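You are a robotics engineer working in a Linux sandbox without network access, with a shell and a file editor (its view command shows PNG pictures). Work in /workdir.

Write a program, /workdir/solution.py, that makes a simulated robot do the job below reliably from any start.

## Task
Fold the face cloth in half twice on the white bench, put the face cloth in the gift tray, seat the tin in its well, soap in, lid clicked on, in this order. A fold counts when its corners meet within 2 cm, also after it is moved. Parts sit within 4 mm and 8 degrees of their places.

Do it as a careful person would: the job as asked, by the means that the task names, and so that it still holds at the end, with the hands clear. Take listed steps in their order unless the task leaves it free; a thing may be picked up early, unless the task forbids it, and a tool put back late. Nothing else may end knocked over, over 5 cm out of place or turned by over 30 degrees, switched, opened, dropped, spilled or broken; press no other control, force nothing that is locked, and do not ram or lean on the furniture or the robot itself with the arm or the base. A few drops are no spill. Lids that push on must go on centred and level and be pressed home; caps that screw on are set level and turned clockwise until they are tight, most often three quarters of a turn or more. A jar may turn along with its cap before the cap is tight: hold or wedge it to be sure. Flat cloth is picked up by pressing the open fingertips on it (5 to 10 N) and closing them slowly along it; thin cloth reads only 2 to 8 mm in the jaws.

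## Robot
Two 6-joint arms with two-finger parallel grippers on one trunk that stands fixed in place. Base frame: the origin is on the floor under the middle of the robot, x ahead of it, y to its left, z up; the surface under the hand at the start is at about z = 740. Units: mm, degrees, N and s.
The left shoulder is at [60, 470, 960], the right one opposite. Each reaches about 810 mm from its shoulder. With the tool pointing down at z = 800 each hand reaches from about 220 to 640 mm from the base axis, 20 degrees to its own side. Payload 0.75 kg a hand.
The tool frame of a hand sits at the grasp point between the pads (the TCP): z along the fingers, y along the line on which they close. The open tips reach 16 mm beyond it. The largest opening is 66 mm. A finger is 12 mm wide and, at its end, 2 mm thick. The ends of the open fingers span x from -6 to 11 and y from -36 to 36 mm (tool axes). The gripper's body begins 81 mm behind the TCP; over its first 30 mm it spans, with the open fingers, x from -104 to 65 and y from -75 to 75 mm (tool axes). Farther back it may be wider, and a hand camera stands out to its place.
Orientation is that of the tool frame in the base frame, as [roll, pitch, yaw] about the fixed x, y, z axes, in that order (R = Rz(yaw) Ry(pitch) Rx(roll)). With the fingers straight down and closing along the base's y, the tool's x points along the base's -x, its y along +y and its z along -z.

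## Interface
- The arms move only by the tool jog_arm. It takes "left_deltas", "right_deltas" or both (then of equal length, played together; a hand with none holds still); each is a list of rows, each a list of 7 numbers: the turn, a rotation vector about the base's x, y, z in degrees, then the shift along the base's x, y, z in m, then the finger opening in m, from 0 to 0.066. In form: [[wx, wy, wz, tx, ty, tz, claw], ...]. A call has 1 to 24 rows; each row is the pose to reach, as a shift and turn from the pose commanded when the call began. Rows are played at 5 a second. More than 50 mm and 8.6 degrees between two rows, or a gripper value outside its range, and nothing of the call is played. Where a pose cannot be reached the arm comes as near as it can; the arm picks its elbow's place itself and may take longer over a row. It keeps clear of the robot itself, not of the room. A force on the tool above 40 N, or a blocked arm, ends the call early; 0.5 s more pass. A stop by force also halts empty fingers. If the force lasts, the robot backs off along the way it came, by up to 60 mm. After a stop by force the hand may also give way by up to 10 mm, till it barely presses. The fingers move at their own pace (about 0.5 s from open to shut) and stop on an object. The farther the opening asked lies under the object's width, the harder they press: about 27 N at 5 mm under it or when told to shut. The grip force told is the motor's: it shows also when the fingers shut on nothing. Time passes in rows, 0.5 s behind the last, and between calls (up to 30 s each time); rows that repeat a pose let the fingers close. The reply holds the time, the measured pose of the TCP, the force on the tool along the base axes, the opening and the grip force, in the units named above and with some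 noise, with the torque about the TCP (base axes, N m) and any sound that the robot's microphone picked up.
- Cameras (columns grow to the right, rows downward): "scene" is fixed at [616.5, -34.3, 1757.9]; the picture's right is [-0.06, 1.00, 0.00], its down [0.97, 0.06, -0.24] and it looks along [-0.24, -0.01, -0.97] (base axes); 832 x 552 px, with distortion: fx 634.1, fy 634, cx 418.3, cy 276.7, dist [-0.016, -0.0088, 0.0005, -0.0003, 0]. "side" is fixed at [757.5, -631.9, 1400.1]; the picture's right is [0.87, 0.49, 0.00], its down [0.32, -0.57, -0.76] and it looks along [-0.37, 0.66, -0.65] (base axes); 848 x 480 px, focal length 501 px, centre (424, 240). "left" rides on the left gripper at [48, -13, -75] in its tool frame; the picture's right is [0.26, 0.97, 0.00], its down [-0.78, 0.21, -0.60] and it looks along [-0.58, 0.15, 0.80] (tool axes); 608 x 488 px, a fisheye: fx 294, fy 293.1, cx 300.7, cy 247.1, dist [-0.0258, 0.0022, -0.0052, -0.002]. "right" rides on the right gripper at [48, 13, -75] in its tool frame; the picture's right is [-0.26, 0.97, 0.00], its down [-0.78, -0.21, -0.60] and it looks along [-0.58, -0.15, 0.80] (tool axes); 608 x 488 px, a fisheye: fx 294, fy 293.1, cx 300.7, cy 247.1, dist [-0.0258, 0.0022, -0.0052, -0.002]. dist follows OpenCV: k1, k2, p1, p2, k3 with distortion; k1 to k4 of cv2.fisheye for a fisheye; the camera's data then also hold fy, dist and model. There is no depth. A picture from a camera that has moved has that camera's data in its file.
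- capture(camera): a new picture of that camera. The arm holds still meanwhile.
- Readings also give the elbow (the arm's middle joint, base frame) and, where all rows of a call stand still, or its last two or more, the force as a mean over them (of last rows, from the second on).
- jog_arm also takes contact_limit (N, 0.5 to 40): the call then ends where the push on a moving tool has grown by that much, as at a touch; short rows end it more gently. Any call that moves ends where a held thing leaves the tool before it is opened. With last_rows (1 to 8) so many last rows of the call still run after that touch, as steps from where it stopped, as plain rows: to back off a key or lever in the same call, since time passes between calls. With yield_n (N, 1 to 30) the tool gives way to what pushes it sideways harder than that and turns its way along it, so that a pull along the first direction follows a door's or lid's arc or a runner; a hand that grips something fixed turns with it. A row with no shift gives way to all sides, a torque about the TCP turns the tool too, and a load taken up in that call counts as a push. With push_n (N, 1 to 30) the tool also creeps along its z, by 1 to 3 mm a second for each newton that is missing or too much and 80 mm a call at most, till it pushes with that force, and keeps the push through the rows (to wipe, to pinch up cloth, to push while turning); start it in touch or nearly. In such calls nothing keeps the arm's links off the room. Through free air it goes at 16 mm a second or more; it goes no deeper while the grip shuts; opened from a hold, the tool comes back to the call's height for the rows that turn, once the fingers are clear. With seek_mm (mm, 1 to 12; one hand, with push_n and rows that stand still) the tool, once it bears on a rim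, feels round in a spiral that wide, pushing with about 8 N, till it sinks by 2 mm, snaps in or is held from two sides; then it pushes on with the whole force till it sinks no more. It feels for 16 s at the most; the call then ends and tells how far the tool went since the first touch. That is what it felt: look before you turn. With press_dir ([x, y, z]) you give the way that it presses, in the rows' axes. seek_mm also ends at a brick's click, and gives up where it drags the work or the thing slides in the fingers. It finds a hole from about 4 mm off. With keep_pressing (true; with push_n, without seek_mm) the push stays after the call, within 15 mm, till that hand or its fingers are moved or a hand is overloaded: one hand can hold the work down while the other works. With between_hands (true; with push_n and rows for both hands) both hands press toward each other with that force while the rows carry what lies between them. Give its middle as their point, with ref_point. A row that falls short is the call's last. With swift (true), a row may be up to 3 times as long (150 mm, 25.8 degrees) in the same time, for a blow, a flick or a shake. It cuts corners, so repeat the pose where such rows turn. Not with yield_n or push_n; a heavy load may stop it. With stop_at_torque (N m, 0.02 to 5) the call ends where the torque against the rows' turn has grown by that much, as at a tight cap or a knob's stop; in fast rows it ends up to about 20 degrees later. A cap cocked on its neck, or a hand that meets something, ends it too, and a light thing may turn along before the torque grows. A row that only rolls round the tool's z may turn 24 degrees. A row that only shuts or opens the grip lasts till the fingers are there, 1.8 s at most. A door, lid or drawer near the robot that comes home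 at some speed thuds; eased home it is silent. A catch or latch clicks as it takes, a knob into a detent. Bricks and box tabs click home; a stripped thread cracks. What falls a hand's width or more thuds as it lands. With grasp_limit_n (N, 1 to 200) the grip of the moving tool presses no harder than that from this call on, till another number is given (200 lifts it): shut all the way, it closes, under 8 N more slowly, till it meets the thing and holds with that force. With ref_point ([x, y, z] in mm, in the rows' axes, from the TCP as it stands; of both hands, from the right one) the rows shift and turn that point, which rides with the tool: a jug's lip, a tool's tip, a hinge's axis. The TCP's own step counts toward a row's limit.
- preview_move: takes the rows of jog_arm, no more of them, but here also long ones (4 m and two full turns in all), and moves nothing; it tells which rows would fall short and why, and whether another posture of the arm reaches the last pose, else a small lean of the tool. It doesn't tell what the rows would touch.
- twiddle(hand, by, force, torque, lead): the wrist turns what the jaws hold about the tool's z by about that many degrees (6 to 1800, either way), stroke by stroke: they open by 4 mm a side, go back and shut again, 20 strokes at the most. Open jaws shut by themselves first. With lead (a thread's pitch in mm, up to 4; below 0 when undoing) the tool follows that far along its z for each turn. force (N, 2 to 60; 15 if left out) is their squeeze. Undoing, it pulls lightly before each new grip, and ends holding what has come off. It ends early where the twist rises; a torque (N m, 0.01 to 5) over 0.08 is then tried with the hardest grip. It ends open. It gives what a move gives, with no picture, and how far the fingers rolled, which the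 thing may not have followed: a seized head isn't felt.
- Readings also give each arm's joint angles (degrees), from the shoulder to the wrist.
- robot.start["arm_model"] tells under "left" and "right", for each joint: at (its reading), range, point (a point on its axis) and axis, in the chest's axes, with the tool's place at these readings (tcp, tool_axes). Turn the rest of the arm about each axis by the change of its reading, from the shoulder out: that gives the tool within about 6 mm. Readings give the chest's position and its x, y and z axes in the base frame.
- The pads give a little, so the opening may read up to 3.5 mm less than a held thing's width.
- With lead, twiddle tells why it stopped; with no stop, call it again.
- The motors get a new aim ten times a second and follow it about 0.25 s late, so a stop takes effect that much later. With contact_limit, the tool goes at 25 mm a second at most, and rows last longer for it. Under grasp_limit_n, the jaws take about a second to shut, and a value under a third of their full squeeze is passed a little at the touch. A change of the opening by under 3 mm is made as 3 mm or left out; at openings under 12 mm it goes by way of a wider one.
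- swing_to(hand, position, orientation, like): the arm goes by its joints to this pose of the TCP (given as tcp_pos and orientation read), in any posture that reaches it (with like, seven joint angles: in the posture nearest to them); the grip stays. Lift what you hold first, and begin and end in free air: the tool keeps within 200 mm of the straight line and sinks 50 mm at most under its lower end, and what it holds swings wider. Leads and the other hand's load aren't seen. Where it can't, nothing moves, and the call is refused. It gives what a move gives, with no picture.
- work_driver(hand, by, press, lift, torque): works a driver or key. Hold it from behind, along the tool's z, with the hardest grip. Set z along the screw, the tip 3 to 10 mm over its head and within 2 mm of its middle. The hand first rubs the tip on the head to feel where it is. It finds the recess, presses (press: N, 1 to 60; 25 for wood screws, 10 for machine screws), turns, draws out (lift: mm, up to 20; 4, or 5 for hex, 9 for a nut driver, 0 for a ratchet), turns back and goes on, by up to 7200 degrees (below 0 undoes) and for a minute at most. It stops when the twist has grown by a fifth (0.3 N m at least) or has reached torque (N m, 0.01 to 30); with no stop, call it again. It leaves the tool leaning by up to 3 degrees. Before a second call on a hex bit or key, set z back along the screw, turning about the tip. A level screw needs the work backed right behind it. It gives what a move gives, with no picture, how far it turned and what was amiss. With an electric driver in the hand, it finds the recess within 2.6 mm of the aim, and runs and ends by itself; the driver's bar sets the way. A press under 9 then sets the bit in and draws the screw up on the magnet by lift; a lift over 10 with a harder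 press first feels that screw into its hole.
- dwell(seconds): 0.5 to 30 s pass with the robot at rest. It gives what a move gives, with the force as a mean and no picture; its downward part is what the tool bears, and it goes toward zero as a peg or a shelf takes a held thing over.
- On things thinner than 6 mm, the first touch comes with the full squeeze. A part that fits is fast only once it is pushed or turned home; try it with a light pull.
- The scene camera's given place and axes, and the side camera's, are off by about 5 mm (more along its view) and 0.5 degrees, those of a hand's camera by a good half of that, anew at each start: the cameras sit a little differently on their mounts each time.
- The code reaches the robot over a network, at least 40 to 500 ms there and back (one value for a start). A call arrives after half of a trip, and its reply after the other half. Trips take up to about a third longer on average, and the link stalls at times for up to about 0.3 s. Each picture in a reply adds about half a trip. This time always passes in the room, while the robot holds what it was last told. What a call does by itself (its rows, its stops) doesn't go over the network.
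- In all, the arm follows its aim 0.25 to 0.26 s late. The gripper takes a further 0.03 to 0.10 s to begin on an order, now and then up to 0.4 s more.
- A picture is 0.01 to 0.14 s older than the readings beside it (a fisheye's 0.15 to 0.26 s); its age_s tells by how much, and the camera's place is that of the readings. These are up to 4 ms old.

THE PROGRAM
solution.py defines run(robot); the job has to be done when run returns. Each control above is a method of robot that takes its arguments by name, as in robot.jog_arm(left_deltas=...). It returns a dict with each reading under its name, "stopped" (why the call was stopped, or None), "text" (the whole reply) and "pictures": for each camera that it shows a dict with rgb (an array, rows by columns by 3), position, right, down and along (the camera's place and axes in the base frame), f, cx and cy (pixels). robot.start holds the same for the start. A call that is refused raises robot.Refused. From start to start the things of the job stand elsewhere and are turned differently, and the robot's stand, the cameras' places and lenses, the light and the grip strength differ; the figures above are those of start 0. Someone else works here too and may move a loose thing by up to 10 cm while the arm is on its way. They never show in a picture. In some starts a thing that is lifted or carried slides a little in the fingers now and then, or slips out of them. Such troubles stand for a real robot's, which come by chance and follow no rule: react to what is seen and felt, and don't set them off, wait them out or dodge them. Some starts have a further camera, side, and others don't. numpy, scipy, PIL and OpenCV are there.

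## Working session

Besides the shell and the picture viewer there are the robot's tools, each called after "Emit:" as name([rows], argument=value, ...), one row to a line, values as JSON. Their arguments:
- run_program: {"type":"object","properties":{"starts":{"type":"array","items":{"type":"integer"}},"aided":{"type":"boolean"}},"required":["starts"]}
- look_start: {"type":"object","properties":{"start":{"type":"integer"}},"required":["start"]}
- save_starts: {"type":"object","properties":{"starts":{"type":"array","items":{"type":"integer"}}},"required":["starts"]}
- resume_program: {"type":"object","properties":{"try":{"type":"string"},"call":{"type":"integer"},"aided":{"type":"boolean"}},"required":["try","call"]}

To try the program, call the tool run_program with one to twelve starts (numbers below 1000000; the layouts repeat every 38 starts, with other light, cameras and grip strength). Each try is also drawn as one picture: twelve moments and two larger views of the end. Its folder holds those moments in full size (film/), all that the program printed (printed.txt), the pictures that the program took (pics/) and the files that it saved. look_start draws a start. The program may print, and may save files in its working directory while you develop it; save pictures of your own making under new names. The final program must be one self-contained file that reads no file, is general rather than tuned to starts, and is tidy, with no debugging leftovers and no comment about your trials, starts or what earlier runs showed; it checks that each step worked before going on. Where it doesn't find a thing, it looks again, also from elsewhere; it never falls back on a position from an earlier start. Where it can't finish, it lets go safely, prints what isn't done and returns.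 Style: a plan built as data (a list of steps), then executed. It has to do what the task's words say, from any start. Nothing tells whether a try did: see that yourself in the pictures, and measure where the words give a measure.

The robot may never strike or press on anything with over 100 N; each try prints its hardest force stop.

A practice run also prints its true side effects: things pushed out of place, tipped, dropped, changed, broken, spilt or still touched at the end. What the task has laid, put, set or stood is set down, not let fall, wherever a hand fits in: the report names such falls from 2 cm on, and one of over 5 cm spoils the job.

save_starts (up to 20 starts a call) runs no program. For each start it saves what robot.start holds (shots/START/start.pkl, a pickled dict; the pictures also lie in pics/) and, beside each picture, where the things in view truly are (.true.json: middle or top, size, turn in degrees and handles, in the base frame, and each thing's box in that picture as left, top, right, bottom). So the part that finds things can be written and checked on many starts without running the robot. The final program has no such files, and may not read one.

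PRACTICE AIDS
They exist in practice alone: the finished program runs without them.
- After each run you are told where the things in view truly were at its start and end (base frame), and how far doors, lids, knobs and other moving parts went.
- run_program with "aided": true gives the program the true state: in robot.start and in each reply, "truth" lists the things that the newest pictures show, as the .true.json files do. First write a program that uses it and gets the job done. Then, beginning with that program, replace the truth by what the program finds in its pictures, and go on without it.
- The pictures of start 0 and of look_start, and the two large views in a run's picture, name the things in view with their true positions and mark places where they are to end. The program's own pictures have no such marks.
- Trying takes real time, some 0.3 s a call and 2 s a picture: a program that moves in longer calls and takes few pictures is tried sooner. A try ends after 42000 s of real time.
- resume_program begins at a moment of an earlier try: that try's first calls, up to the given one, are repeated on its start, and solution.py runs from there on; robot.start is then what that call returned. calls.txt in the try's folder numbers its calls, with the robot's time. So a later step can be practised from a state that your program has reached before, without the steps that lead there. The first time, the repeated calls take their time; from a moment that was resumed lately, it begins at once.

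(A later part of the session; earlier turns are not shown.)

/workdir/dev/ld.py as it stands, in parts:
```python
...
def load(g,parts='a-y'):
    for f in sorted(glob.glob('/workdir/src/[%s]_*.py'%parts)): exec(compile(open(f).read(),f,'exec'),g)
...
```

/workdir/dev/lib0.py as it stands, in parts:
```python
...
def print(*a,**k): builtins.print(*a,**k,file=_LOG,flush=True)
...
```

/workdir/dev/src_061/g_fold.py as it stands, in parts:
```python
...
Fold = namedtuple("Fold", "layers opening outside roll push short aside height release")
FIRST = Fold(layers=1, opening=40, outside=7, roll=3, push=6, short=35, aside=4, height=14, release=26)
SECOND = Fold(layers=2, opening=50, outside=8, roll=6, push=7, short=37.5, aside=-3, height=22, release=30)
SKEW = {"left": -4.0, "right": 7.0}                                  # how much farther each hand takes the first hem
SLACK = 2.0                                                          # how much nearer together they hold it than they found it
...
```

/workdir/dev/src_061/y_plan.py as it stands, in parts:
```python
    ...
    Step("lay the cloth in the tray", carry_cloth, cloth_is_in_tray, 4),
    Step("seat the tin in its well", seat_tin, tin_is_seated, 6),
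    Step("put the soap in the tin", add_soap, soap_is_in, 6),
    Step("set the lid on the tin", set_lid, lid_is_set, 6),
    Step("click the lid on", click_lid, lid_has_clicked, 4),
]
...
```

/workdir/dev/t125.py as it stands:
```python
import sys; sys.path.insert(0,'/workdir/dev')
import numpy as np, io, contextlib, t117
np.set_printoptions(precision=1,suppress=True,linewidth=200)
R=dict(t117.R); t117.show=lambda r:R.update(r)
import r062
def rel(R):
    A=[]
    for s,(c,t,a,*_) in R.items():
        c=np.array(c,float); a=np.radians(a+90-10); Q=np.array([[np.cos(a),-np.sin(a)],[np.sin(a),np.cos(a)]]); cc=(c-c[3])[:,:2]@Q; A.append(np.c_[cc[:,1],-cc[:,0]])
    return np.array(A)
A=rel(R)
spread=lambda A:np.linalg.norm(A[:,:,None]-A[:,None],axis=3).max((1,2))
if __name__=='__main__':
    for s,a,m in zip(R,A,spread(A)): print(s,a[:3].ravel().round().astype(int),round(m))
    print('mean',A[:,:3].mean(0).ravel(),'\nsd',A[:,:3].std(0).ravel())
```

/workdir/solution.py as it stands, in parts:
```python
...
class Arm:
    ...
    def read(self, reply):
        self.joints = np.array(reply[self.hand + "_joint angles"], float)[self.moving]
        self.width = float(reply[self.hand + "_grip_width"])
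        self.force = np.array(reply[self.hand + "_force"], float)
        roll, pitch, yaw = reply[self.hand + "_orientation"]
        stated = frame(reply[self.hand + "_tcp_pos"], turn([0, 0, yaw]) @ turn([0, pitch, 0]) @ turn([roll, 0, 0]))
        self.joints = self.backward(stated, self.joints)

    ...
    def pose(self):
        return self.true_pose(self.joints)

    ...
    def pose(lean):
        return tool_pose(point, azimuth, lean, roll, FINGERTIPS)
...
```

```bash
cd /workdir; python3 - <<'E'
p='src/g_fold.py'; s=open(p).read()
for a,b in (('short=35, aside=4,','short=35, aside=6,'),('short=37.5, aside=-3,','short=35.5, aside=-5,'),('"right": 7.0}                                  #','"right": 10.0}                                 #')):
    assert s.count(a)==1,a; s=s.replace(a,b)
open(p,'w').write(s)
p='src/y_plan.py'; s=open(p).read()
for a in ('tin_is_seated','soap_is_in','lid_is_set'):
    assert a+', 6)' in s; s=s.replace(a+', 6)',a+', 8)')
s=s.replace('lid_has_clicked, 4)','lid_has_clicked, 5)')
open(p,'w').write(s)
E
dev/build.sh && python3 dev/m11.py 2>&1 | tail -3 | cut -c1-900; diff dev/sol_061.py solution.py; python3 - <<'E'
# the built file on the pictures in which the tin was missed
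import json,cv2,numpy as np
G={}; exec(open('/workdir/solution.py').read(),G)
d='/workdir/runs/062_start243/pics/'
def pic(n):
    p=json.load(open(d+n+'.json')); p['rgb']=cv2.imread(d+n+'.png')[:,:,::-1].copy(); return p
p0=pic('000_left'); w=G['View'](p0,G['stated_pose'](p0)).white
for n in ['109_left','119_left','141_left','172_left','202_left','231_left','240_left','258_left']:
    p=pic(n); f=G['find_part'](G['View'](p,G['stated_pose'](p),w),G['TIN'],np.array([332,336,771.]),60); print(n,f and (round(f.support,2),f.pose[:3,3].round()))
E
cp solution.py dev/sol_063.py
```

```text
1729 solution.py
0:425,22  1:425,-42 [(61, 'left', 0, 1, -38, 13, [491.0, 254.0, 769.0])] 2:425,50  3:425,22  4:426,50  5:474,50  6:430,6  7:436,-18  8:436,14 [(61, 'left', 0, 1, -37, 12, [529.0, 270.0, 780.0])] 9:425,50  10:432,6  11:426,10  12:425,50  13:425,50  14:474,86  15:425,50 [(61, 'left', 0, 1, -38, 13, [523.0, 291.0, 776.0])] 16:426,22  17:425,-38 [(61, 'left', 0, 1, -38, 13, [494.0, 254.0, 770.0])] 18:488,50  19:426,-2  20:425,34 [(61, 'left', 0, 1, -39, 13, [514.0, 273.0, 780.0])] 21:425,50  22:434,50  23:430,14  24:428,30  25:425,6  26:425,50  27:425,10  28:436,50  29:428,-6  30:425,50  31:425,50  32:436,50  33:425,50  34:425,10  35:478,34  36:434,14  37:440,-58  
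411c411,415
<     return [circle(TIN_BORE, 0, "shade", 1, count=72)] + drum_outline(eye, TIN.radius, TIN.height, 0.3, "tone", 0)
---
>     """The rim shows against the tin's inside and, where that glares, still against the near wall. Blur makes it look wider."""
>     outer = circle(TIN.radius + 0.2, 0, "shade", -1, count=96)
>     near = outer.points @ eye > 0
>     rim = [circle(TIN_BORE, 0, "shade", 1, count=72), outer._replace(points=outer.points[near], tangents=outer.tangents[near])]
>     return rim + drum_outline(eye, TIN.radius + 0.2, TIN.height, 0.3, "tone", 0)
468,473c472,478
< # A part's frame lies at the middle of its top. The fingertips take it at depth below that, and tilts are what is
< # allowed for in pictures, one after the other. It goes into or onto a mouth this high above the bench with these edges.
< Part = namedtuple("Part", "name radius height depth squeeze tilts evidence edges mouth mouth_edges")
< TIN = Part("tin", 26.0, 28.0, 12.0, 14.0, (7.0,), tin_evidence, tin_edges, BLOCK_HEIGHT, well_edges)
< SOAP = Part("soap", 22.0, 24.0, 13.5, 20.0, (0.01, 8.0), soap_evidence, soap_edges, TIN_TOP, rim_edges)
< LID = Part("lid", 28.0, 13.0, 9.5, 18.0, (7.0,), lid_evidence, lid_edges, TIN_TOP, rim_edges)
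---
> # A part's frame lies at the middle of its top. The fingertips take it at depth below that. In pictures, its tilts are
> # allowed for one after the other, and a fit needs this much support. It goes into or onto a mouth this high above the
> # bench with these edges.
> Part = namedtuple("Part", "name radius height depth squeeze tilts support evidence edges mouth mouth_edges")
> TIN = Part("tin", 26.0, 28.0, 12.0, 14.0, (7.0,), 0.43, tin_evidence, tin_edges, BLOCK_HEIGHT, well_edges)
> SOAP = Part("soap", 22.0, 24.0, 13.5, 20.0, (0.01, 8.0), 0.5, soap_evidence, soap_edges, TIN_TOP, rim_edges)
> LID = Part("lid", 28.0, 13.0, 9.5, 18.0, (7.0,), 0.5, lid_evidence, lid_edges, TIN_TOP, rim_edges)
507c512
<     return fit if fit and fit.support > 0.5 else None
---
>     return fit if fit and fit.support > part.support else None
1027,1029c1032,1034
< FIRST = Fold(layers=1, opening=40, outside=7, roll=3, push=6, short=35, aside=4, height=14, release=26)
< SECOND = Fold(layers=2, opening=50, outside=8, roll=6, push=7, short=37.5, aside=-3, height=22, release=30)
< SKEW = {"left": -4.0, "right": 7.0}                                  # how much farther each hand takes the first hem
---
> FIRST = Fold(layers=1, opening=40, outside=7, roll=3, push=6, short=35, aside=6, height=14, release=26)
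> SECOND = Fold(layers=2, opening=50, outside=8, roll=6, push=7, short=35.5, aside=-5, height=22, release=30)
> SKEW = {"left": -4.0, "right": 10.0}                                 # how much farther each hand takes the first hem
1413,1415c1418,1422
<     for spot in likely_spots(job, part, scene):
<         if spot[0] < job.near_edge or part is TIN and any(np.linalg.norm((spot - other)[:2]) < 25 for other in others):
<             continue
---
> 
>     def plausible(point):
>         return point[0] > job.near_edge and (part is not TIN or all(np.linalg.norm((point - other)[:2]) > 25 for other in others))
> 
>     for spot in filter(plausible, likely_spots(job, part, scene)):
1422c1429
<         if fit:
---
>         if fit and plausible(fit.pose[:3, 3]):
1438c1445
<         if fit.support < 0.5:
---
>         if fit.support < part.support:
1685,1688c1692,1695
<     Step("seat the tin in its well", seat_tin, tin_is_seated, 6),
<     Step("put the soap in the tin", add_soap, soap_is_in, 6),
<     Step("set the lid on the tin", set_lid, lid_is_set, 6),
<     Step("click the lid on", click_lid, lid_has_clicked, 4),
---
>     Step("seat the tin in its well", seat_tin, tin_is_seated, 8),
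>     Step("put the soap in the tin", add_soap, soap_is_in, 8),
>     Step("set the lid on the tin", set_lid, lid_is_set, 8),
>     Step("click the lid on", click_lid, lid_has_clicked, 5),
109_left (np.float64(0.58), array([333., 338., 771.]))
119_left (np.float64(0.62), array([333., 338., 771.]))
141_left (np.float64(0.58), array([332., 338., 771.]))
172_left (np.float64(0.61), array([333., 338., 771.]))
202_left (np.float64(0.58), array([333., 338., 772.]))
231_left (np.float64(0.59), array([333., 338., 771.]))
240_left (np.float64(0.64), array([333., 338., 771.]))
258_left (np.float64(0.63), array([339., 335., 771.]))
```

Emit:
run_program(starts=[248,249,250,251,252,253,254,255,256,257,258,259])

```text
start 248: the program ran to its end; ended at 176 s after 101 calls; force stops 0; side effects: none; picture: runs/063_start248/film.png
truly, at the start (base frame, mm): face cloth middle [559.0, -143.0, 743.0], its own corners [[406.0, 17.0, 743.0], [400.0, -285.0, 743.0], [703.0, -296.0, 743.0], [709.0, 5.0, 743.0]], 100% lying open; white bench top [680.0, 190.0, 740.0], turned -90.0 degrees; gift tray top [574.0, 228.0, 745.0], turned -74.0 degrees; gift tray middle [584.0, 192.0, 754.0], turned -74.0 degrees; soap tin middle [312.0, 326.0, 759.0], turned -169.0 degrees; round soap middle [355.0, 215.0, 758.0], turned 87.0 degrees; soap tin lid middle [351.0, 126.0, 752.0], turned 87.0 degrees; tin board middle [355.0, 215.0, 743.0], turned -93.0 degrees; folded yellow t-shirt middle [504.0, 556.0, 775.0], turned -89.0 degrees
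truly, at the end (base frame, mm): face cloth middle [588.0, 223.0, 759.0], its own corners [[508.0, 297.0, 750.0], [492.0, 278.0, 754.0], [505.0, 276.0, 767.0], [587.0, 326.0, 748.0]], 31% lying open; white bench top [680.0, 190.0, 740.0], turned -90.0 degrees; gift tray top [574.0, 228.0, 745.0], turned -74.0 degrees; gift tray middle [584.0, 192.0, 754.0], turned -74.0 degrees; soap tin middle [312.0, 326.0, 759.0], turned -169.0 degrees; round soap middle [355.0, 215.0, 758.0], turned 87.0 degrees; soap tin lid middle [351.0, 126.0, 752.0], turned 87.0 degrees; folded yellow t-shirt middle [504.0, 556.0, 775.0], turned -89.0 degrees; folded yellow t-shirt middle [521.0, 561.0, 755.0], turned -91.0 degrees; shirt board middle [510.0, 560.0, 743.0], turned -90.0 degrees; tin board middle [355.0, 215.0, 743.0], turned -93.0 degrees
lay the cloth in the tray: the cloth does not lie folded twice
lay the cloth in the tray: not achieved in this attempt
lay the cloth in the tray: the cloth does not lie folded twice
lay the cloth in the tray: the cloth does not lie folded twice
lay the cloth in the tray: not achieved in this attempt
lay the cloth in the tray: the cloth does not lie folded twice
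lay the cloth in the tray: the cloth does not lie folded twice
lay the cloth in the tray: not achieved in this attempt
lay the cloth in the tray: the cloth does not lie folded twice
lay the cloth in the tray: the cloth does not lie folded twice
lay the cloth in the tray: not achieved in this attempt
Not done: lay the cloth in the tray; seat the tin in its well; put the soap in the tin; set the lid on the tin; click the lid on.

start 249: the program ran to its end; ended at 299 s after 159 calls; force stops 0; side effects: none; picture: runs/063_start249/film.png
truly, at the start (base frame, mm): face cloth middle [504.0, -21.0, 743.0], its own corners [[371.0, 157.0, 743.0], [328.0, -142.0, 743.0], [628.0, -191.0, 743.0], [671.0, 108.0, 743.0]], 100% lying open; white bench top [680.0, 340.0, 740.0], turned -90.0 degrees; gift tray top [582.0, 378.0, 745.0], turned -105.0 degrees; gift tray middle [573.0, 342.0, 754.0], turned -105.0 degrees; soap tin middle [313.0, 426.0, 759.0], turned -143.0 degrees; round soap middle [361.0, 349.0, 758.0], turned 91.0 degrees; soap tin lid middle [307.0, 266.0, 751.0], turned -110.0 degrees; tin board middle [361.0, 349.0, 743.0], turned -89.0 degrees; folded yellow t-shirt middle [504.0, 706.0, 775.0], turned -89.0 degrees
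truly, at the end (base frame, mm): face cloth middle [578.0, 377.0, 759.0], its own corners [[535.0, 460.0, 753.0], [526.0, 461.0, 758.0], [528.0, 453.0, 769.0], [537.0, 459.0, 748.0]], 27% lying open; white bench top [680.0, 340.0, 740.0], turned -90.0 degrees; gift tray top [581.0, 376.0, 745.0], turned -105.0 degrees; gift tray middle [572.0, 340.0, 754.0], turned -105.0 degrees; soap tin middle [542.0, 233.0, 759.0], turned -59.0 degrees; round soap middle [542.0, 233.0, 760.0], turned 148.0 degrees; soap tin lid middle [542.0, 233.0, 770.0], turned 0.0 degrees; tin board middle [361.0, 349.0, 743.0], turned -89.0 degrees; folded yellow t-shirt middle [504.0, 706.0, 775.0], turned -89.0 degrees; folded yellow t-shirt middle [521.0, 711.0, 755.0], turned -91.0 degrees; shirt board middle [510.0, 710.0, 743.0], turned -90.0 degrees
put the soap in the tin: move stopped: stopped in row 17 (left hand): the held thing left the tool; the commanded pose is now the measured one
All done.

start 250: the program ran to its end; ended at 620 s after 307 calls; force stops 0; side effects: none; picture: runs/063_start250/film.png
truly, at the start (base frame, mm): face cloth middle [517.0, -96.0, 743.0], its own corners [[343.0, 41.0, 743.0], [379.0, -259.0, 743.0], [682.0, -228.0, 743.0], [645.0, 72.0, 743.0]], 100% lying open; white bench top [680.0, 240.0, 740.0], turned -90.0 degrees; gift tray top [558.0, 285.0, 745.0], turned -95.0 degrees; gift tray middle [555.0, 247.0, 754.0], turned -95.0 degrees; soap tin middle [339.0, 369.0, 760.0], turned -118.0 degrees; round soap middle [361.0, 248.0, 758.0], turned 92.0 degrees; soap tin lid middle [337.0, 126.0, 752.0], turned 68.0 degrees; tin board middle [361.0, 248.0, 743.0], turned -88.0 degrees; folded yellow t-shirt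 middle [503.0, 606.0, 775.0], turned -89.0 degrees; folded yellow t-shirt middle [520.0, 611.0, 755.0], turned -91.0 degrees; shirt board middle [510.0, 610.0, 743.0], turned -90.0 degrees
truly, at the end (base frame, mm): face cloth middle [561.0, 283.0, 759.0], its own corners [[503.0, 361.0, 756.0], [494.0, 355.0, 757.0], [502.0, 352.0, 771.0], [503.0, 357.0, 748.0]], 27% lying open; white bench top [680.0, 240.0, 740.0], turned -90.0 degrees; gift tray top [558.0, 285.0, 745.0], turned -95.0 degrees; gift tray middle [555.0, 247.0, 754.0], turned -95.0 degrees; soap tin middle [405.0, 251.0, 766.0], turned -75.0 degrees; round soap middle [360.0, 247.0, 758.0], turned 91.0 degrees; soap tin lid middle [337.0, 126.0, 752.0], turned 68.0 degrees; folded yellow t-shirt middle [503.0, 606.0, 775.0], turned -89.0 degrees; folded yellow t-shirt middle [520.0, 611.0, 755.0], turned -91.0 degrees; shirt board middle [510.0, 610.0, 743.0], turned -90.0 degrees; tin board middle [361.0, 248.0, 743.0], turned -88.0 degrees
seat the tin in its well: move stopped: stopped in row 7 (left hand): the held thing left the tool; the commanded pose is now the measured one
seat the tin in its well: not achieved in this attempt
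seat the tin in its well: move stopped: stopped in row 6 (left hand): the held thing left the tool; the commanded pose is now the measured one
seat the tin in its well: not achieved in this attempt
seat the tin in its well: the tin was not found
seat the tin in its well: not achieved in this attempt
seat the tin in its well: the tin was not found
seat the tin in its well: not achieved in this attempt
seat the tin in its well: the tin was not found
seat the tin in its well: not achieved in this attempt
seat the tin in its well: the tin was not found
seat the tin in its well: not achieved in this attempt
seat the tin in its well: the tin was not found
seat the tin in its well: not achieved in this attempt
seat the tin in its well: the tin was not found
seat the tin in its well: not achieved in this attempt
Not done: seat the tin in its well; put the soap in the tin; set the lid on the tin; click the lid on.

start 251: the program ran to its end; ended at 319 s after 174 calls; force stops 0; side effects: none; picture: runs/063_start251/film.png
truly, at the start (base frame, mm): face cloth middle [467.0, -146.0, 743.0], its own corners [[287.0, -17.0, 743.0], [337.0, -315.0, 743.0], [638.0, -270.0, 743.0], [587.0, 28.0, 743.0]], 100% lying open; white bench top [680.0, 190.0, 740.0], turned -90.0 degrees; gift tray top [546.0, 251.0, 745.0], turned -90.0 degrees; gift tray middle [546.0, 213.0, 754.0], turned -90.0 degrees; soap tin middle [311.0, 321.0, 758.0], turned -91.0 degrees; round soap middle [364.0, 214.0, 758.0], turned 90.0 degrees; soap tin lid middle [316.0, 144.0, 752.0], turned -168.0 degrees; tin board middle [364.0, 214.0, 743.0], turned -90.0 degrees; folded yellow t-shirt middle [504.0, 556.0, 775.0], turned -89.0 degrees; folded yellow t-shirt middle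 [521.0, 561.0, 755.0], turned -91.0 degrees; shirt board middle [510.0, 560.0, 743.0], turned -90.0 degrees
truly, at the end (base frame, mm): face cloth middle [550.0, 245.0, 759.0], its own corners [[498.0, 323.0, 756.0], [480.0, 317.0, 760.0], [494.0, 320.0, 770.0], [500.0, 322.0, 750.0]], 27% lying open; white bench top [680.0, 190.0, 740.0], turned -90.0 degrees; gift tray top [545.0, 251.0, 745.0], turned -90.0 degrees; gift tray middle [546.0, 213.0, 754.0], turned -90.0 degrees; soap tin middle [545.0, 102.0, 759.0], turned 4.0 degrees; round soap middle [546.0, 102.0, 760.0], turned 154.0 degrees; soap tin lid middle [545.0, 102.0, 770.0], turned 146.0 degrees; folded yellow t-shirt middle [504.0, 556.0, 775.0], turned -89.0 degrees; folded yellow t-shirt middle [521.0, 561.0, 755.0], turned -91.0 degrees; shirt board middle [510.0, 560.0, 743.0], turned -90.0 degrees; tin board middle [364.0, 214.0, 743.0], turned -90.0 degrees
put the soap in the tin: the soap has moved
put the soap in the tin: not achieved in this attempt
All done.

start 252: the program ran to its end; ended at 288 s after 166 calls; force stops 0; side effects: none; picture: runs/063_start252/film.png
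truly, at the start (base frame, mm): face cloth middle [525.0, -133.0, 743.0], its own corners [[320.0, -49.0, 743.0], [437.0, -328.0, 743.0], [720.0, -215.0, 743.0], [602.0, 63.0, 743.0]], 100% lying open; white bench top [680.0, 240.0, 740.0], turned -90.0 degrees; gift tray top [542.0, 280.0, 745.0], turned -87.0 degrees; gift tray middle [544.0, 242.0, 754.0], turned -87.0 degrees; soap tin middle [318.0, 389.0, 759.0], turned -126.0 degrees; round soap middle [366.0, 255.0, 758.0], turned 90.0 degrees; soap tin lid middle [352.0, 175.0, 752.0], turned 71.0 degrees; tin board middle [366.0, 255.0, 743.0], turned -90.0 degrees; folded yellow t-shirt middle [503.0, 606.0, 775.0], turned -89.0 degrees; folded yellow t-shirt middle [520.0, 611.0, 755.0], turned -91.0 degrees; shirt board middle [510.0, 610.0, 743.0], turned -90.0 degrees
truly, at the end (base frame, mm): face cloth middle [544.0, 283.0, 759.0], its own corners [[473.0, 347.0, 754.0], [472.0, 351.0, 760.0], [480.0, 350.0, 770.0], [475.0, 345.0, 748.0]], 27% lying open; white bench top [680.0, 240.0, 740.0], turned -90.0 degrees; gift tray top [541.0, 280.0, 745.0], turned -87.0 degrees; gift tray middle [543.0, 242.0, 754.0], turned -87.0 degrees; soap tin middle [549.0, 131.0, 759.0], turned -42.0 degrees; round soap middle [550.0, 130.0, 760.0], turned 154.0 degrees; soap tin lid middle [549.0, 131.0, 770.0], turned 148.0 degrees; folded yellow t-shirt middle [503.0, 606.0, 775.0], turned -89.0 degrees; folded yellow t-shirt middle [520.0, 611.0, 755.0], turned -91.0 degrees; shirt board middle [510.0, 610.0, 743.0], turned -90.0 degrees; tin board middle [366.0, 255.0, 743.0], turned -90.0 degrees
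All done.

start 253: the program ran to its end; ended at 340 s after 191 calls; force stops 0; side effects: none; picture: runs/063_start253/film.png
truly, at the start (base frame, mm): face cloth middle [550.0, -177.0, 743.0], its own corners [[342.0, -100.0, 743.0], [470.0, -374.0, 743.0], [747.0, -251.0, 743.0], [620.0, 22.0, 743.0]], 100% lying open; white bench top [680.0, 190.0, 740.0], turned -90.0 degrees; gift tray top [563.0, 239.0, 745.0], turned -92.0 degrees; gift tray middle [561.0, 201.0, 754.0], turned -92.0 degrees; soap tin middle [333.0, 354.0, 758.0], turned 178.0 degrees; round soap middle [366.0, 205.0, 758.0], turned 90.0 degrees; soap tin lid middle [318.0, 123.0, 752.0], turned 29.0 degrees; tin board middle [366.0, 205.0, 743.0], turned -90.0 degrees
truly, at the end (base frame, mm): face cloth middle [559.0, 239.0, 759.0], its own corners [[497.0, 311.0, 757.0], [499.0, 312.0, 763.0], [504.0, 309.0, 772.0], [500.0, 314.0, 748.0]], 27% lying open; white bench top [680.0, 190.0, 740.0], turned -90.0 degrees; gift tray top [563.0, 239.0, 745.0], turned -92.0 degrees; gift tray middle [561.0, 201.0, 754.0], turned -92.0 degrees; soap tin middle [555.0, 89.0, 759.0], turned -137.0 degrees; round soap middle [556.0, 89.0, 760.0], turned 151.0 degrees; soap tin lid middle [555.0, 89.0, 770.0], turned 121.0 degrees; folded yellow t-shirt middle [504.0, 556.0, 775.0], turned -89.0 degrees; folded yellow t-shirt middle [521.0, 561.0, 755.0], turned -91.0 degrees; shirt board middle [510.0, 560.0, 743.0], turned -90.0 degrees; tin board middle [366.0, 205.0, 743.0], turned -90.0 degrees
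All done.

start 254: the program ran to its end; ended at 317 s after 187 calls; force stops 0; side effects: none; picture: runs/063_start254/film.png
truly, at the start (base frame, mm): face cloth middle [521.0, -64.0, 743.0], its own corners [[360.0, 88.0, 743.0], [369.0, -214.0, 743.0], [673.0, -210.0, 743.0], [663.0, 92.0, 743.0]], 100% lying open; white bench top [680.0, 290.0, 740.0], turned -90.0 degrees; gift tray top [568.0, 325.0, 745.0], turned -91.0 degrees; gift tray middle [567.0, 288.0, 754.0], turned -91.0 degrees; soap tin middle [337.0, 445.0, 760.0], turned -170.0 degrees; round soap middle [355.0, 335.0, 758.0], turned 90.0 degrees; soap tin lid middle [335.0, 206.0, 752.0], turned -51.0 degrees; tin board middle [355.0, 335.0, 743.0], turned -90.0 degrees
truly, at the end (base frame, mm): face cloth middle [568.0, 328.0, 759.0], its own corners [[500.0, 396.0, 753.0], [495.0, 392.0, 756.0], [501.0, 395.0, 770.0], [504.0, 392.0, 748.0]], 26% lying open; white bench top [680.0, 290.0, 740.0], turned -90.0 degrees; gift tray top [568.0, 325.0, 745.0], turned -91.0 degrees; gift tray middle [567.0, 288.0, 754.0], turned -91.0 degrees; soap tin middle [563.0, 176.0, 759.0], turned -114.0 degrees; round soap middle [561.0, 176.0, 760.0], turned 5.0 degrees; soap tin lid middle [563.0, 176.0, 770.0], turned -56.0 degrees; tin board middle [355.0, 336.0, 743.0], turned -90.0 degrees; folded yellow t-shirt middle [504.0, 656.0, 775.0], turned -89.0 degrees; folded yellow t-shirt middle [521.0, 661.0, 755.0], turned -91.0 degrees; shirt board middle [510.0, 660.0, 743.0], turned -90.0 degrees
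put the soap in the tin: the soap has moved
put the soap in the tin: not achieved in this attempt
All done.

start 255: the program ran to its end; ended at 289 s after 161 calls; force stops 0; side effects: none; picture: runs/063_start255/film.png
truly, at the start (base frame, mm): face cloth middle [471.0, -132.0, 743.0], its own corners [[305.0, 15.0, 743.0], [324.0, -287.0, 743.0], [628.0, -273.0, 743.0], [608.0, 28.0, 743.0]], 100% lying open; white bench top [680.0, 190.0, 740.0], turned -90.0 degrees; gift tray top [538.0, 258.0, 745.0], turned -89.0 degrees; gift tray middle [538.0, 220.0, 754.0], turned -89.0 degrees; soap tin middle [314.0, 293.0, 758.0], turned 49.0 degrees; round soap middle [366.0, 205.0, 758.0], turned 90.0 degrees; soap tin lid middle [346.0, 118.0, 752.0], turned 8.0 degrees; tin board middle [366.0, 205.0, 743.0], turned -90.0 degrees; folded yellow t-shirt middle [504.0, 556.0, 775.0], turned -89.0 degrees; folded yellow t-shirt middle [521.0, 561.0, 755.0], turned -91.0 degrees; shirt board middle [510.0, 560.0, 743.0], turned -90.0 degrees
truly, at the end (base frame, mm): face cloth middle [535.0, 260.0, 758.0], its own corners [[467.0, 329.0, 754.0], [459.0, 316.0, 757.0], [461.0, 317.0, 768.0], [470.0, 328.0, 748.0]], 28% lying open; white bench top [680.0, 190.0, 740.0], turned -90.0 degrees; gift tray top [537.0, 259.0, 745.0], turned -89.0 degrees; gift tray middle [537.0, 221.0, 754.0], turned -89.0 degrees; soap tin middle [538.0, 110.0, 759.0], turned 148.0 degrees; round soap middle [539.0, 108.0, 760.0], turned 154.0 degrees; soap tin lid middle [538.0, 110.0, 770.0], turned 66.0 degrees; folded yellow t-shirt middle [504.0, 556.0, 775.0], turned -89.0 degrees; folded yellow t-shirt middle [521.0, 561.0, 755.0], turned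 -91.0 degrees; shirt board middle [510.0, 560.0, 743.0], turned -90.0 degrees; tin board middle [366.0, 205.0, 743.0], turned -90.0 degrees
All done.

start 256: the program ran to its end; ended at 361 s after 172 calls; force stops 0; side effects: none; picture: runs/063_start256/film.png
truly, at the start (base frame, mm): face cloth middle [498.0, -129.0, 743.0], its own corners [[294.0, -43.0, 743.0], [409.0, -322.0, 743.0], [692.0, -212.0, 743.0], [577.0, 67.0, 743.0]], 100% lying open; white bench top [680.0, 240.0, 740.0], turned -90.0 degrees; gift tray top [566.0, 284.0, 745.0], turned -97.0 degrees; gift tray middle [562.0, 247.0, 754.0], turned -97.0 degrees; soap tin middle [314.0, 328.0, 758.0], turned 11.0 degrees; round soap middle [366.0, 255.0, 758.0], turned 90.0 degrees; soap tin lid middle [366.0, 165.0, 752.0], turned 90.0 degrees; tin board middle [366.0, 255.0, 743.0], turned -90.0 degrees; folded yellow t-shirt middle [504.0, 606.0, 775.0], turned -89.0 degrees; folded yellow t-shirt middle [521.0, 611.0, 755.0], turned -91.0 degrees; shirt board middle [510.0, 610.0, 743.0], turned -90.0 degrees
truly, at the end (base frame, mm): face cloth middle [573.0, 285.0, 759.0], its own corners [[515.0, 366.0, 752.0], [511.0, 365.0, 757.0], [520.0, 360.0, 770.0], [516.0, 351.0, 748.0]], 26% lying open; white bench top [680.0, 240.0, 740.0], turned -90.0 degrees; gift tray top [566.0, 284.0, 745.0], turned -97.0 degrees; gift tray middle [561.0, 247.0, 754.0], turned -97.0 degrees; soap tin middle [546.0, 137.0, 759.0], turned 111.0 degrees; round soap middle [545.0, 138.0, 760.0], turned 148.0 degrees; soap tin lid middle [546.0, 137.0, 770.0], turned 141.0 degrees; folded yellow t-shirt middle [504.0, 606.0, 775.0], turned -89.0 degrees; folded yellow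 t-shirt middle [521.0, 611.0, 755.0], turned -91.0 degrees; shirt board middle [510.0, 610.0, 743.0], turned -90.0 degrees; tin board middle [366.0, 255.0, 743.0], turned -90.0 degrees
All done.

start 257: the program ran to its end; ended at 295 s after 164 calls; force stops 0; side effects: none; picture: runs/063_start257/film.png
truly, at the start (base frame, mm): face cloth middle [501.0, -223.0, 743.0], its own corners [[307.0, -116.0, 743.0], [391.0, -406.0, 743.0], [685.0, -326.0, 743.0], [600.0, -37.0, 743.0]], 100% lying open; white bench top [680.0, 190.0, 740.0], turned -90.0 degrees; gift tray top [571.0, 241.0, 745.0], turned -98.0 degrees; gift tray middle [566.0, 204.0, 754.0], turned -98.0 degrees; soap tin middle [301.0, 266.0, 758.0], turned -138.0 degrees; round soap middle [350.0, 175.0, 758.0], turned 86.0 degrees; soap tin lid middle [344.0, 85.0, 752.0], turned 86.0 degrees; tin board middle [350.0, 175.0, 743.0], turned -94.0 degrees; folded yellow t-shirt middle [504.0, 556.0, 775.0], turned -89.0 degrees; folded yellow t-shirt middle [521.0, 561.0, 755.0], turned -91.0 degrees; shirt board middle [510.0, 560.0, 743.0], turned -90.0 degrees
truly, at the end (base frame, mm): face cloth middle [572.0, 249.0, 760.0], its own corners [[512.0, 318.0, 753.0], [513.0, 322.0, 760.0], [513.0, 322.0, 772.0], [514.0, 314.0, 748.0]], 25% lying open; white bench top [680.0, 190.0, 740.0], turned -90.0 degrees; gift tray top [570.0, 242.0, 745.0], turned -98.0 degrees; gift tray middle [565.0, 204.0, 754.0], turned -98.0 degrees; soap tin middle [548.0, 94.0, 759.0], turned -33.0 degrees; round soap middle [549.0, 94.0, 760.0], turned 136.0 degrees; soap tin lid middle [548.0, 94.0, 770.0], turned 143.0 degrees; folded yellow t-shirt middle [504.0, 556.0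, 775.0], turned -89.0 degrees; folded yellow t-shirt middle [521.0, 561.0, 755.0], turned -91.0 degrees; shirt board middle [510.0, 560.0, 743.0], turned -90.0 degrees; tin board middle [350.0, 176.0, 743.0], turned -94.0 degrees
All done.

start 258: the program ran to its end; ended at 305 s after 164 calls; force stops 0; side effects: none; picture: runs/063_start258/film.png
truly, at the start (base frame, mm): face cloth middle [464.0, -2.0, 743.0], its own corners [[292.0, 138.0, 743.0], [324.0, -163.0, 743.0], [626.0, -136.0, 743.0], [594.0, 164.0, 743.0]], 100% lying open; white bench top [630.0, 340.0, 740.0], turned -90.0 degrees; gift tray top [490.0, 397.0, 745.0], turned -89.0 degrees; gift tray middle [491.0, 359.0, 754.0], turned -89.0 degrees; soap tin middle [282.0, 424.0, 760.0], turned 153.0 degrees; round soap middle [316.0, 355.0, 758.0], turned 90.0 degrees; soap tin lid middle [275.0, 254.0, 752.0], turned -152.0 degrees; tin board middle [316.0, 355.0, 743.0], turned -90.0 degrees; folded yellow t-shirt middle [454.0, 706.0, 775.0], turned -89.0 degrees; folded yellow t-shirt middle [471.0, 711.0, 755.0], turned -91.0 degrees; shirt board middle [460.0, 710.0, 743.0], turned -90.0 degrees
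truly, at the end (base frame, mm): face cloth middle [490.0, 395.0, 759.0], its own corners [[419.0, 462.0, 757.0], [412.0, 448.0, 759.0], [421.0, 452.0, 772.0], [421.0, 461.0, 748.0]], 27% lying open; white bench top [630.0, 340.0, 740.0], turned -90.0 degrees; gift tray top [489.0, 397.0, 745.0], turned -89.0 degrees; gift tray middle [490.0, 360.0, 754.0], turned -89.0 degrees; soap tin middle [491.0, 248.0, 759.0], turned -145.0 degrees; round soap middle [491.0, 250.0, 760.0], turned 166.0 degrees; soap tin lid middle [491.0, 248.0, 770.0], turned -53.0 degrees; tin board middle [316.0, 355.0, 743.0], turned -90.0 degrees; folded yellow t-shirt middle [454.0, 706.0, 775.0], turned -89.0 degrees; folded yellow t-shirt middle [471.0, 711.0, 755.0], turned -91.0 degrees; shirt board middle [460.0, 710.0, 743.0], turned -90.0 degrees
All done.

start 259: the program ran to its end; ended at 322 s after 165 calls; force stops 0; side effects: none; picture: runs/063_start259/film.png
truly, at the start (base frame, mm): face cloth middle [434.0, -138.0, 743.0], its own corners [[293.0, 33.0, 743.0], [264.0, -268.0, 743.0], [566.0, -302.0, 743.0], [594.0, -1.0, 743.0]], 100% lying open; white bench top [630.0, 240.0, 740.0], turned -90.0 degrees; gift tray top [518.0, 280.0, 745.0], turned -93.0 degrees; gift tray middle [516.0, 243.0, 754.0], turned -93.0 degrees; soap tin middle [284.0, 339.0, 760.0], turned 95.0 degrees; round soap middle [307.0, 265.0, 758.0], turned 86.0 degrees; soap tin lid middle [302.0, 175.0, 752.0], turned 86.0 degrees; tin board middle [307.0, 265.0, 743.0], turned -94.0 degrees; folded yellow t-shirt middle [454.0, 606.0, 775.0], turned -89.0 degrees; folded yellow t-shirt middle [471.0, 611.0, 755.0], turned -91.0 degrees
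truly, at the end (base frame, mm): face cloth middle [518.0, 285.0, 759.0], its own corners [[459.0, 355.0, 754.0], [446.0, 352.0, 754.0], [449.0, 348.0, 767.0], [458.0, 355.0, 748.0]], 27% lying open; white bench top [630.0, 240.0, 740.0], turned -90.0 degrees; gift tray top [518.0, 280.0, 745.0], turned -93.0 degrees; gift tray middle [516.0, 243.0, 754.0], turned -93.0 degrees; soap tin middle [509.0, 132.0, 759.0], turned 171.0 degrees; round soap middle [507.0, 131.0, 760.0], turned 171.0 degrees; soap tin lid middle [509.0, 132.0, 770.0], turned 162.0 degrees; folded yellow t-shirt middle [454.0, 606.0, 775.0], turned -89.0 degrees; folded yellow t-shirt middle [471.0, 611.0, 755.0], turned -91.0 degrees; shirt board middle [460.0, 610.0, 743.0], turned -90.0 degrees; tin board middle [307.0, 265.0, 743.0], turned -94.0 degrees
All done.
```

```bash
cd /workdir && ls runs | tail -15 && cat runs/063_start248/printed.txt && echo ---- && cat runs/063_start250/printed.txt && cat dev/r062.py && cat dev/t117.py && wc -l src/*
```

```text
062_start245
062_start246
062_start247
063_start248
063_start249
063_start250
063_start251
063_start252
063_start253
063_start254
063_start255
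063_start256
063_start257
063_start258
063_start259
lay the cloth in the tray: the cloth does not lie folded twice
lay the cloth in the tray: not achieved in this attempt
lay the cloth in the tray: the cloth does not lie folded twice
lay the cloth in the tray: the cloth does not lie folded twice
lay the cloth in the tray: not achieved in this attempt
lay the cloth in the tray: the cloth does not lie folded twice
lay the cloth in the tray: the cloth does not lie folded twice
lay the cloth in the tray: not achieved in this attempt
lay the cloth in the tray: the cloth does not lie folded twice
lay the cloth in the tray: the cloth does not lie folded twice
lay the cloth in the tray: not achieved in this attempt
Not done: lay the cloth in the tray; seat the tin in its well; put the soap in the tin; set the lid on the tin; click the lid on.
----
seat the tin in its well: move stopped: stopped in row 7 (left hand): the held thing left the tool; the commanded pose is now the measured one
seat the tin in its well: not achieved in this attempt
seat the tin in its well: move stopped: stopped in row 6 (left hand): the held thing left the tool; the commanded pose is now the measured one
seat the tin in its well: not achieved in this attempt
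seat the tin in its well: the tin was not found
seat the tin in its well: not achieved in this attempt
seat the tin in its well: the tin was not found
seat the tin in its well: not achieved in this attempt
seat the tin in its well: the tin was not found
seat the tin in its well: not achieved in this attempt
seat the tin in its well: the tin was not found
seat the tin in its well: not achieved in this attempt
seat the tin in its well: the tin was not found
seat the tin in its well: not achieved in this attempt
seat the tin in its well: the tin was not found
seat the tin in its well: not achieved in this attempt
Not done: seat the tin in its well; put the soap in the tin; set the lid on the tin; click the lid on.
from t117 import show
show({236:([[492,304,754],[490,296,760],[502,304,769],[493,297,748]],(569,191),-83,(581,81,759),(581,80,760),(581,81,770)),
237:([[454,427,754],[465,440,755],[476,439,767],[453,429,748]],(517,320),-92,(512,208,759),(511,208,760),(512,208,770)),
238:([[515,315,755],[498,311,757],[511,319,769],[515,319,748]],(572,203),-91,(569,91,759),(569,91,760),(569,91,770)),
239:([[490,313,757],[487,314,762],[496,311,772],[490,315,748]],(557,207),-86,(564,96,759),(564,96,760),(564,96,770)),
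240:([[523,366,757],[526,374,759],[538,376,770],[525,366,748]],(580,259),-96,(567,149,759),(568,148,760),(567,149,770)),
241:([[484,423,754],[471,420,757],[486,423,768],[485,425,748]],(534,308),-96,(521,196,759),(520,196,760),(521,196,770)),
242:([[544,392,753],[542,395,761],[549,396,769],[548,390,748]],(623,293),-83,(635,181,759),(635,183,760),(635,181,770)),
243:([[503,319,757],[497,316,763],[511,323,771],[503,318,748]],(575,211),-85,(339,333,760),(349,231,758),(347,141,752)),
244:([[526,312,755],[525,314,761],[534,310,770],[529,310,748]],(569,199),-102,(544,89,759),(546,90,760),(544,89,770)),
245:([[467,269,757],[462,262,760],[475,264,770],[469,269,748]],(530,156),-91,(527,44,759),(528,43,760),(527,44,770)),
246:([[560,387,753],[553,388,758],[558,390,764],[564,392,748]],(632,290),-85,(641,179,759),(642,178,760),(641,179,770)),
247:([[492,321,754],[493,326,758],[499,325,770],[497,313,748]],(550,207),-92,(545,96,759),(546,94,760),(545,96,770))})
import numpy as np, itertools
# start: corners, tray middle (x,y), tray turn, tin, soap, lid
R={
224:([[507,324,755],[503,321,762],[517,331,770],[504,324,748]],(557,209),-95,(545,98,759),(545,97,760),(545,98,770)),
225:([[548,355,757],[541,350,761],[553,353,771],[547,355,748]],(605,247),-92,(600,136,759),(601,135,760),(600,136,770)),
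226:([[487,331,756],[484,329,762],[495,333,771],[490,326,748]],(559,221),-88,(562,109,759),(564,110,760),(562,109,770)),
227:([[523,257,758],[517,252,762],[528,253,770],[524,258,748]],(570,145),-97,(555,34,759),(553,33,760),(555,34,770)),
228:([[514,319,758],[511,317,764],[520,316,770],[514,323,748]],(568,210),-95,(557,100,759),(556,101,760),(557,100,770)),
229:([[466,280,755],[465,280,761],[478,280,770],[466,278,748]],(530,171),-90,(528,60,759),(528,59,760),(528,60,770)),
230:([[498,417,757],[496,411,764],[506,416,772],[500,417,748]],(557,300),-95,(545,189,759),(546,187,760),(545,189,770)),
231:([[537,314,755],[536,317,761],[548,313,772],[538,306,748]],(575,198),-105,(545,90,759),(544,90,760),(545,90,770)),
232:([[501,420,753],[494,416,755],[503,417,770],[504,418,748]],(564,311),-90,(563,199,759),(562,198,760),(563,199,770)),
233:([[555,401,755],[551,398,759],[563,404,768],[555,396,748]],(623,290),-88,(625,177,759),(625,177,760),(625,177,770)),
234:([[524,319,754],[523,324,759],[531,322,769],[524,319,748]],(576,199),-94,(568,88,759),(568,87,760),(568,88,770)),
235:([[521,306,756],[511,304,759],[524,305,770],[521,300,748]],(564,193),-100,(545,82,759),(546,83,760),(545,82,770)),
}
def show(R):
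  for s,(c,t,a,tin,soap,lid) in R.items():
    c=np.array(c,float); P=list(itertools.combinations(range(4),2))
    pl=max(np.linalg.norm((c[i]-c[j])[:2]) for i,j in P); d3={(i,j):np.linalg.norm(c[i]-c[j]) for i,j in P}
    w=np.array(t)+112*np.array([np.cos(np.radians(a)),np.sin(np.radians(a))])
    print(s,'plane %.1f'%pl,'3d max %.1f'%max(d3.values()),'3d pairs',{k:round(v) for k,v in d3.items()},'tin-well %.1f'%np.linalg.norm(np.array(tin[:2])-w),'soap-tin %.1f'%np.hypot(soap[0]-tin[0],soap[1]-tin[1]),'lid-tin %.1f'%np.hypot(lid[0]-tin[0],lid[1]-tin[1]),tin[2],soap[2],lid[2])
if __name__=='__main__': show(R)
  115 src/a_base.py
  275 src/b_view.py
  126 src/c_parts.py
   85 src/d_cloth.py
  259 src/e_arm.py
  160 src/f_cal.py
  325 src/g_fold.py
  370 src/h_pack.py
   50 src/y_plan.py
 1765 total
```

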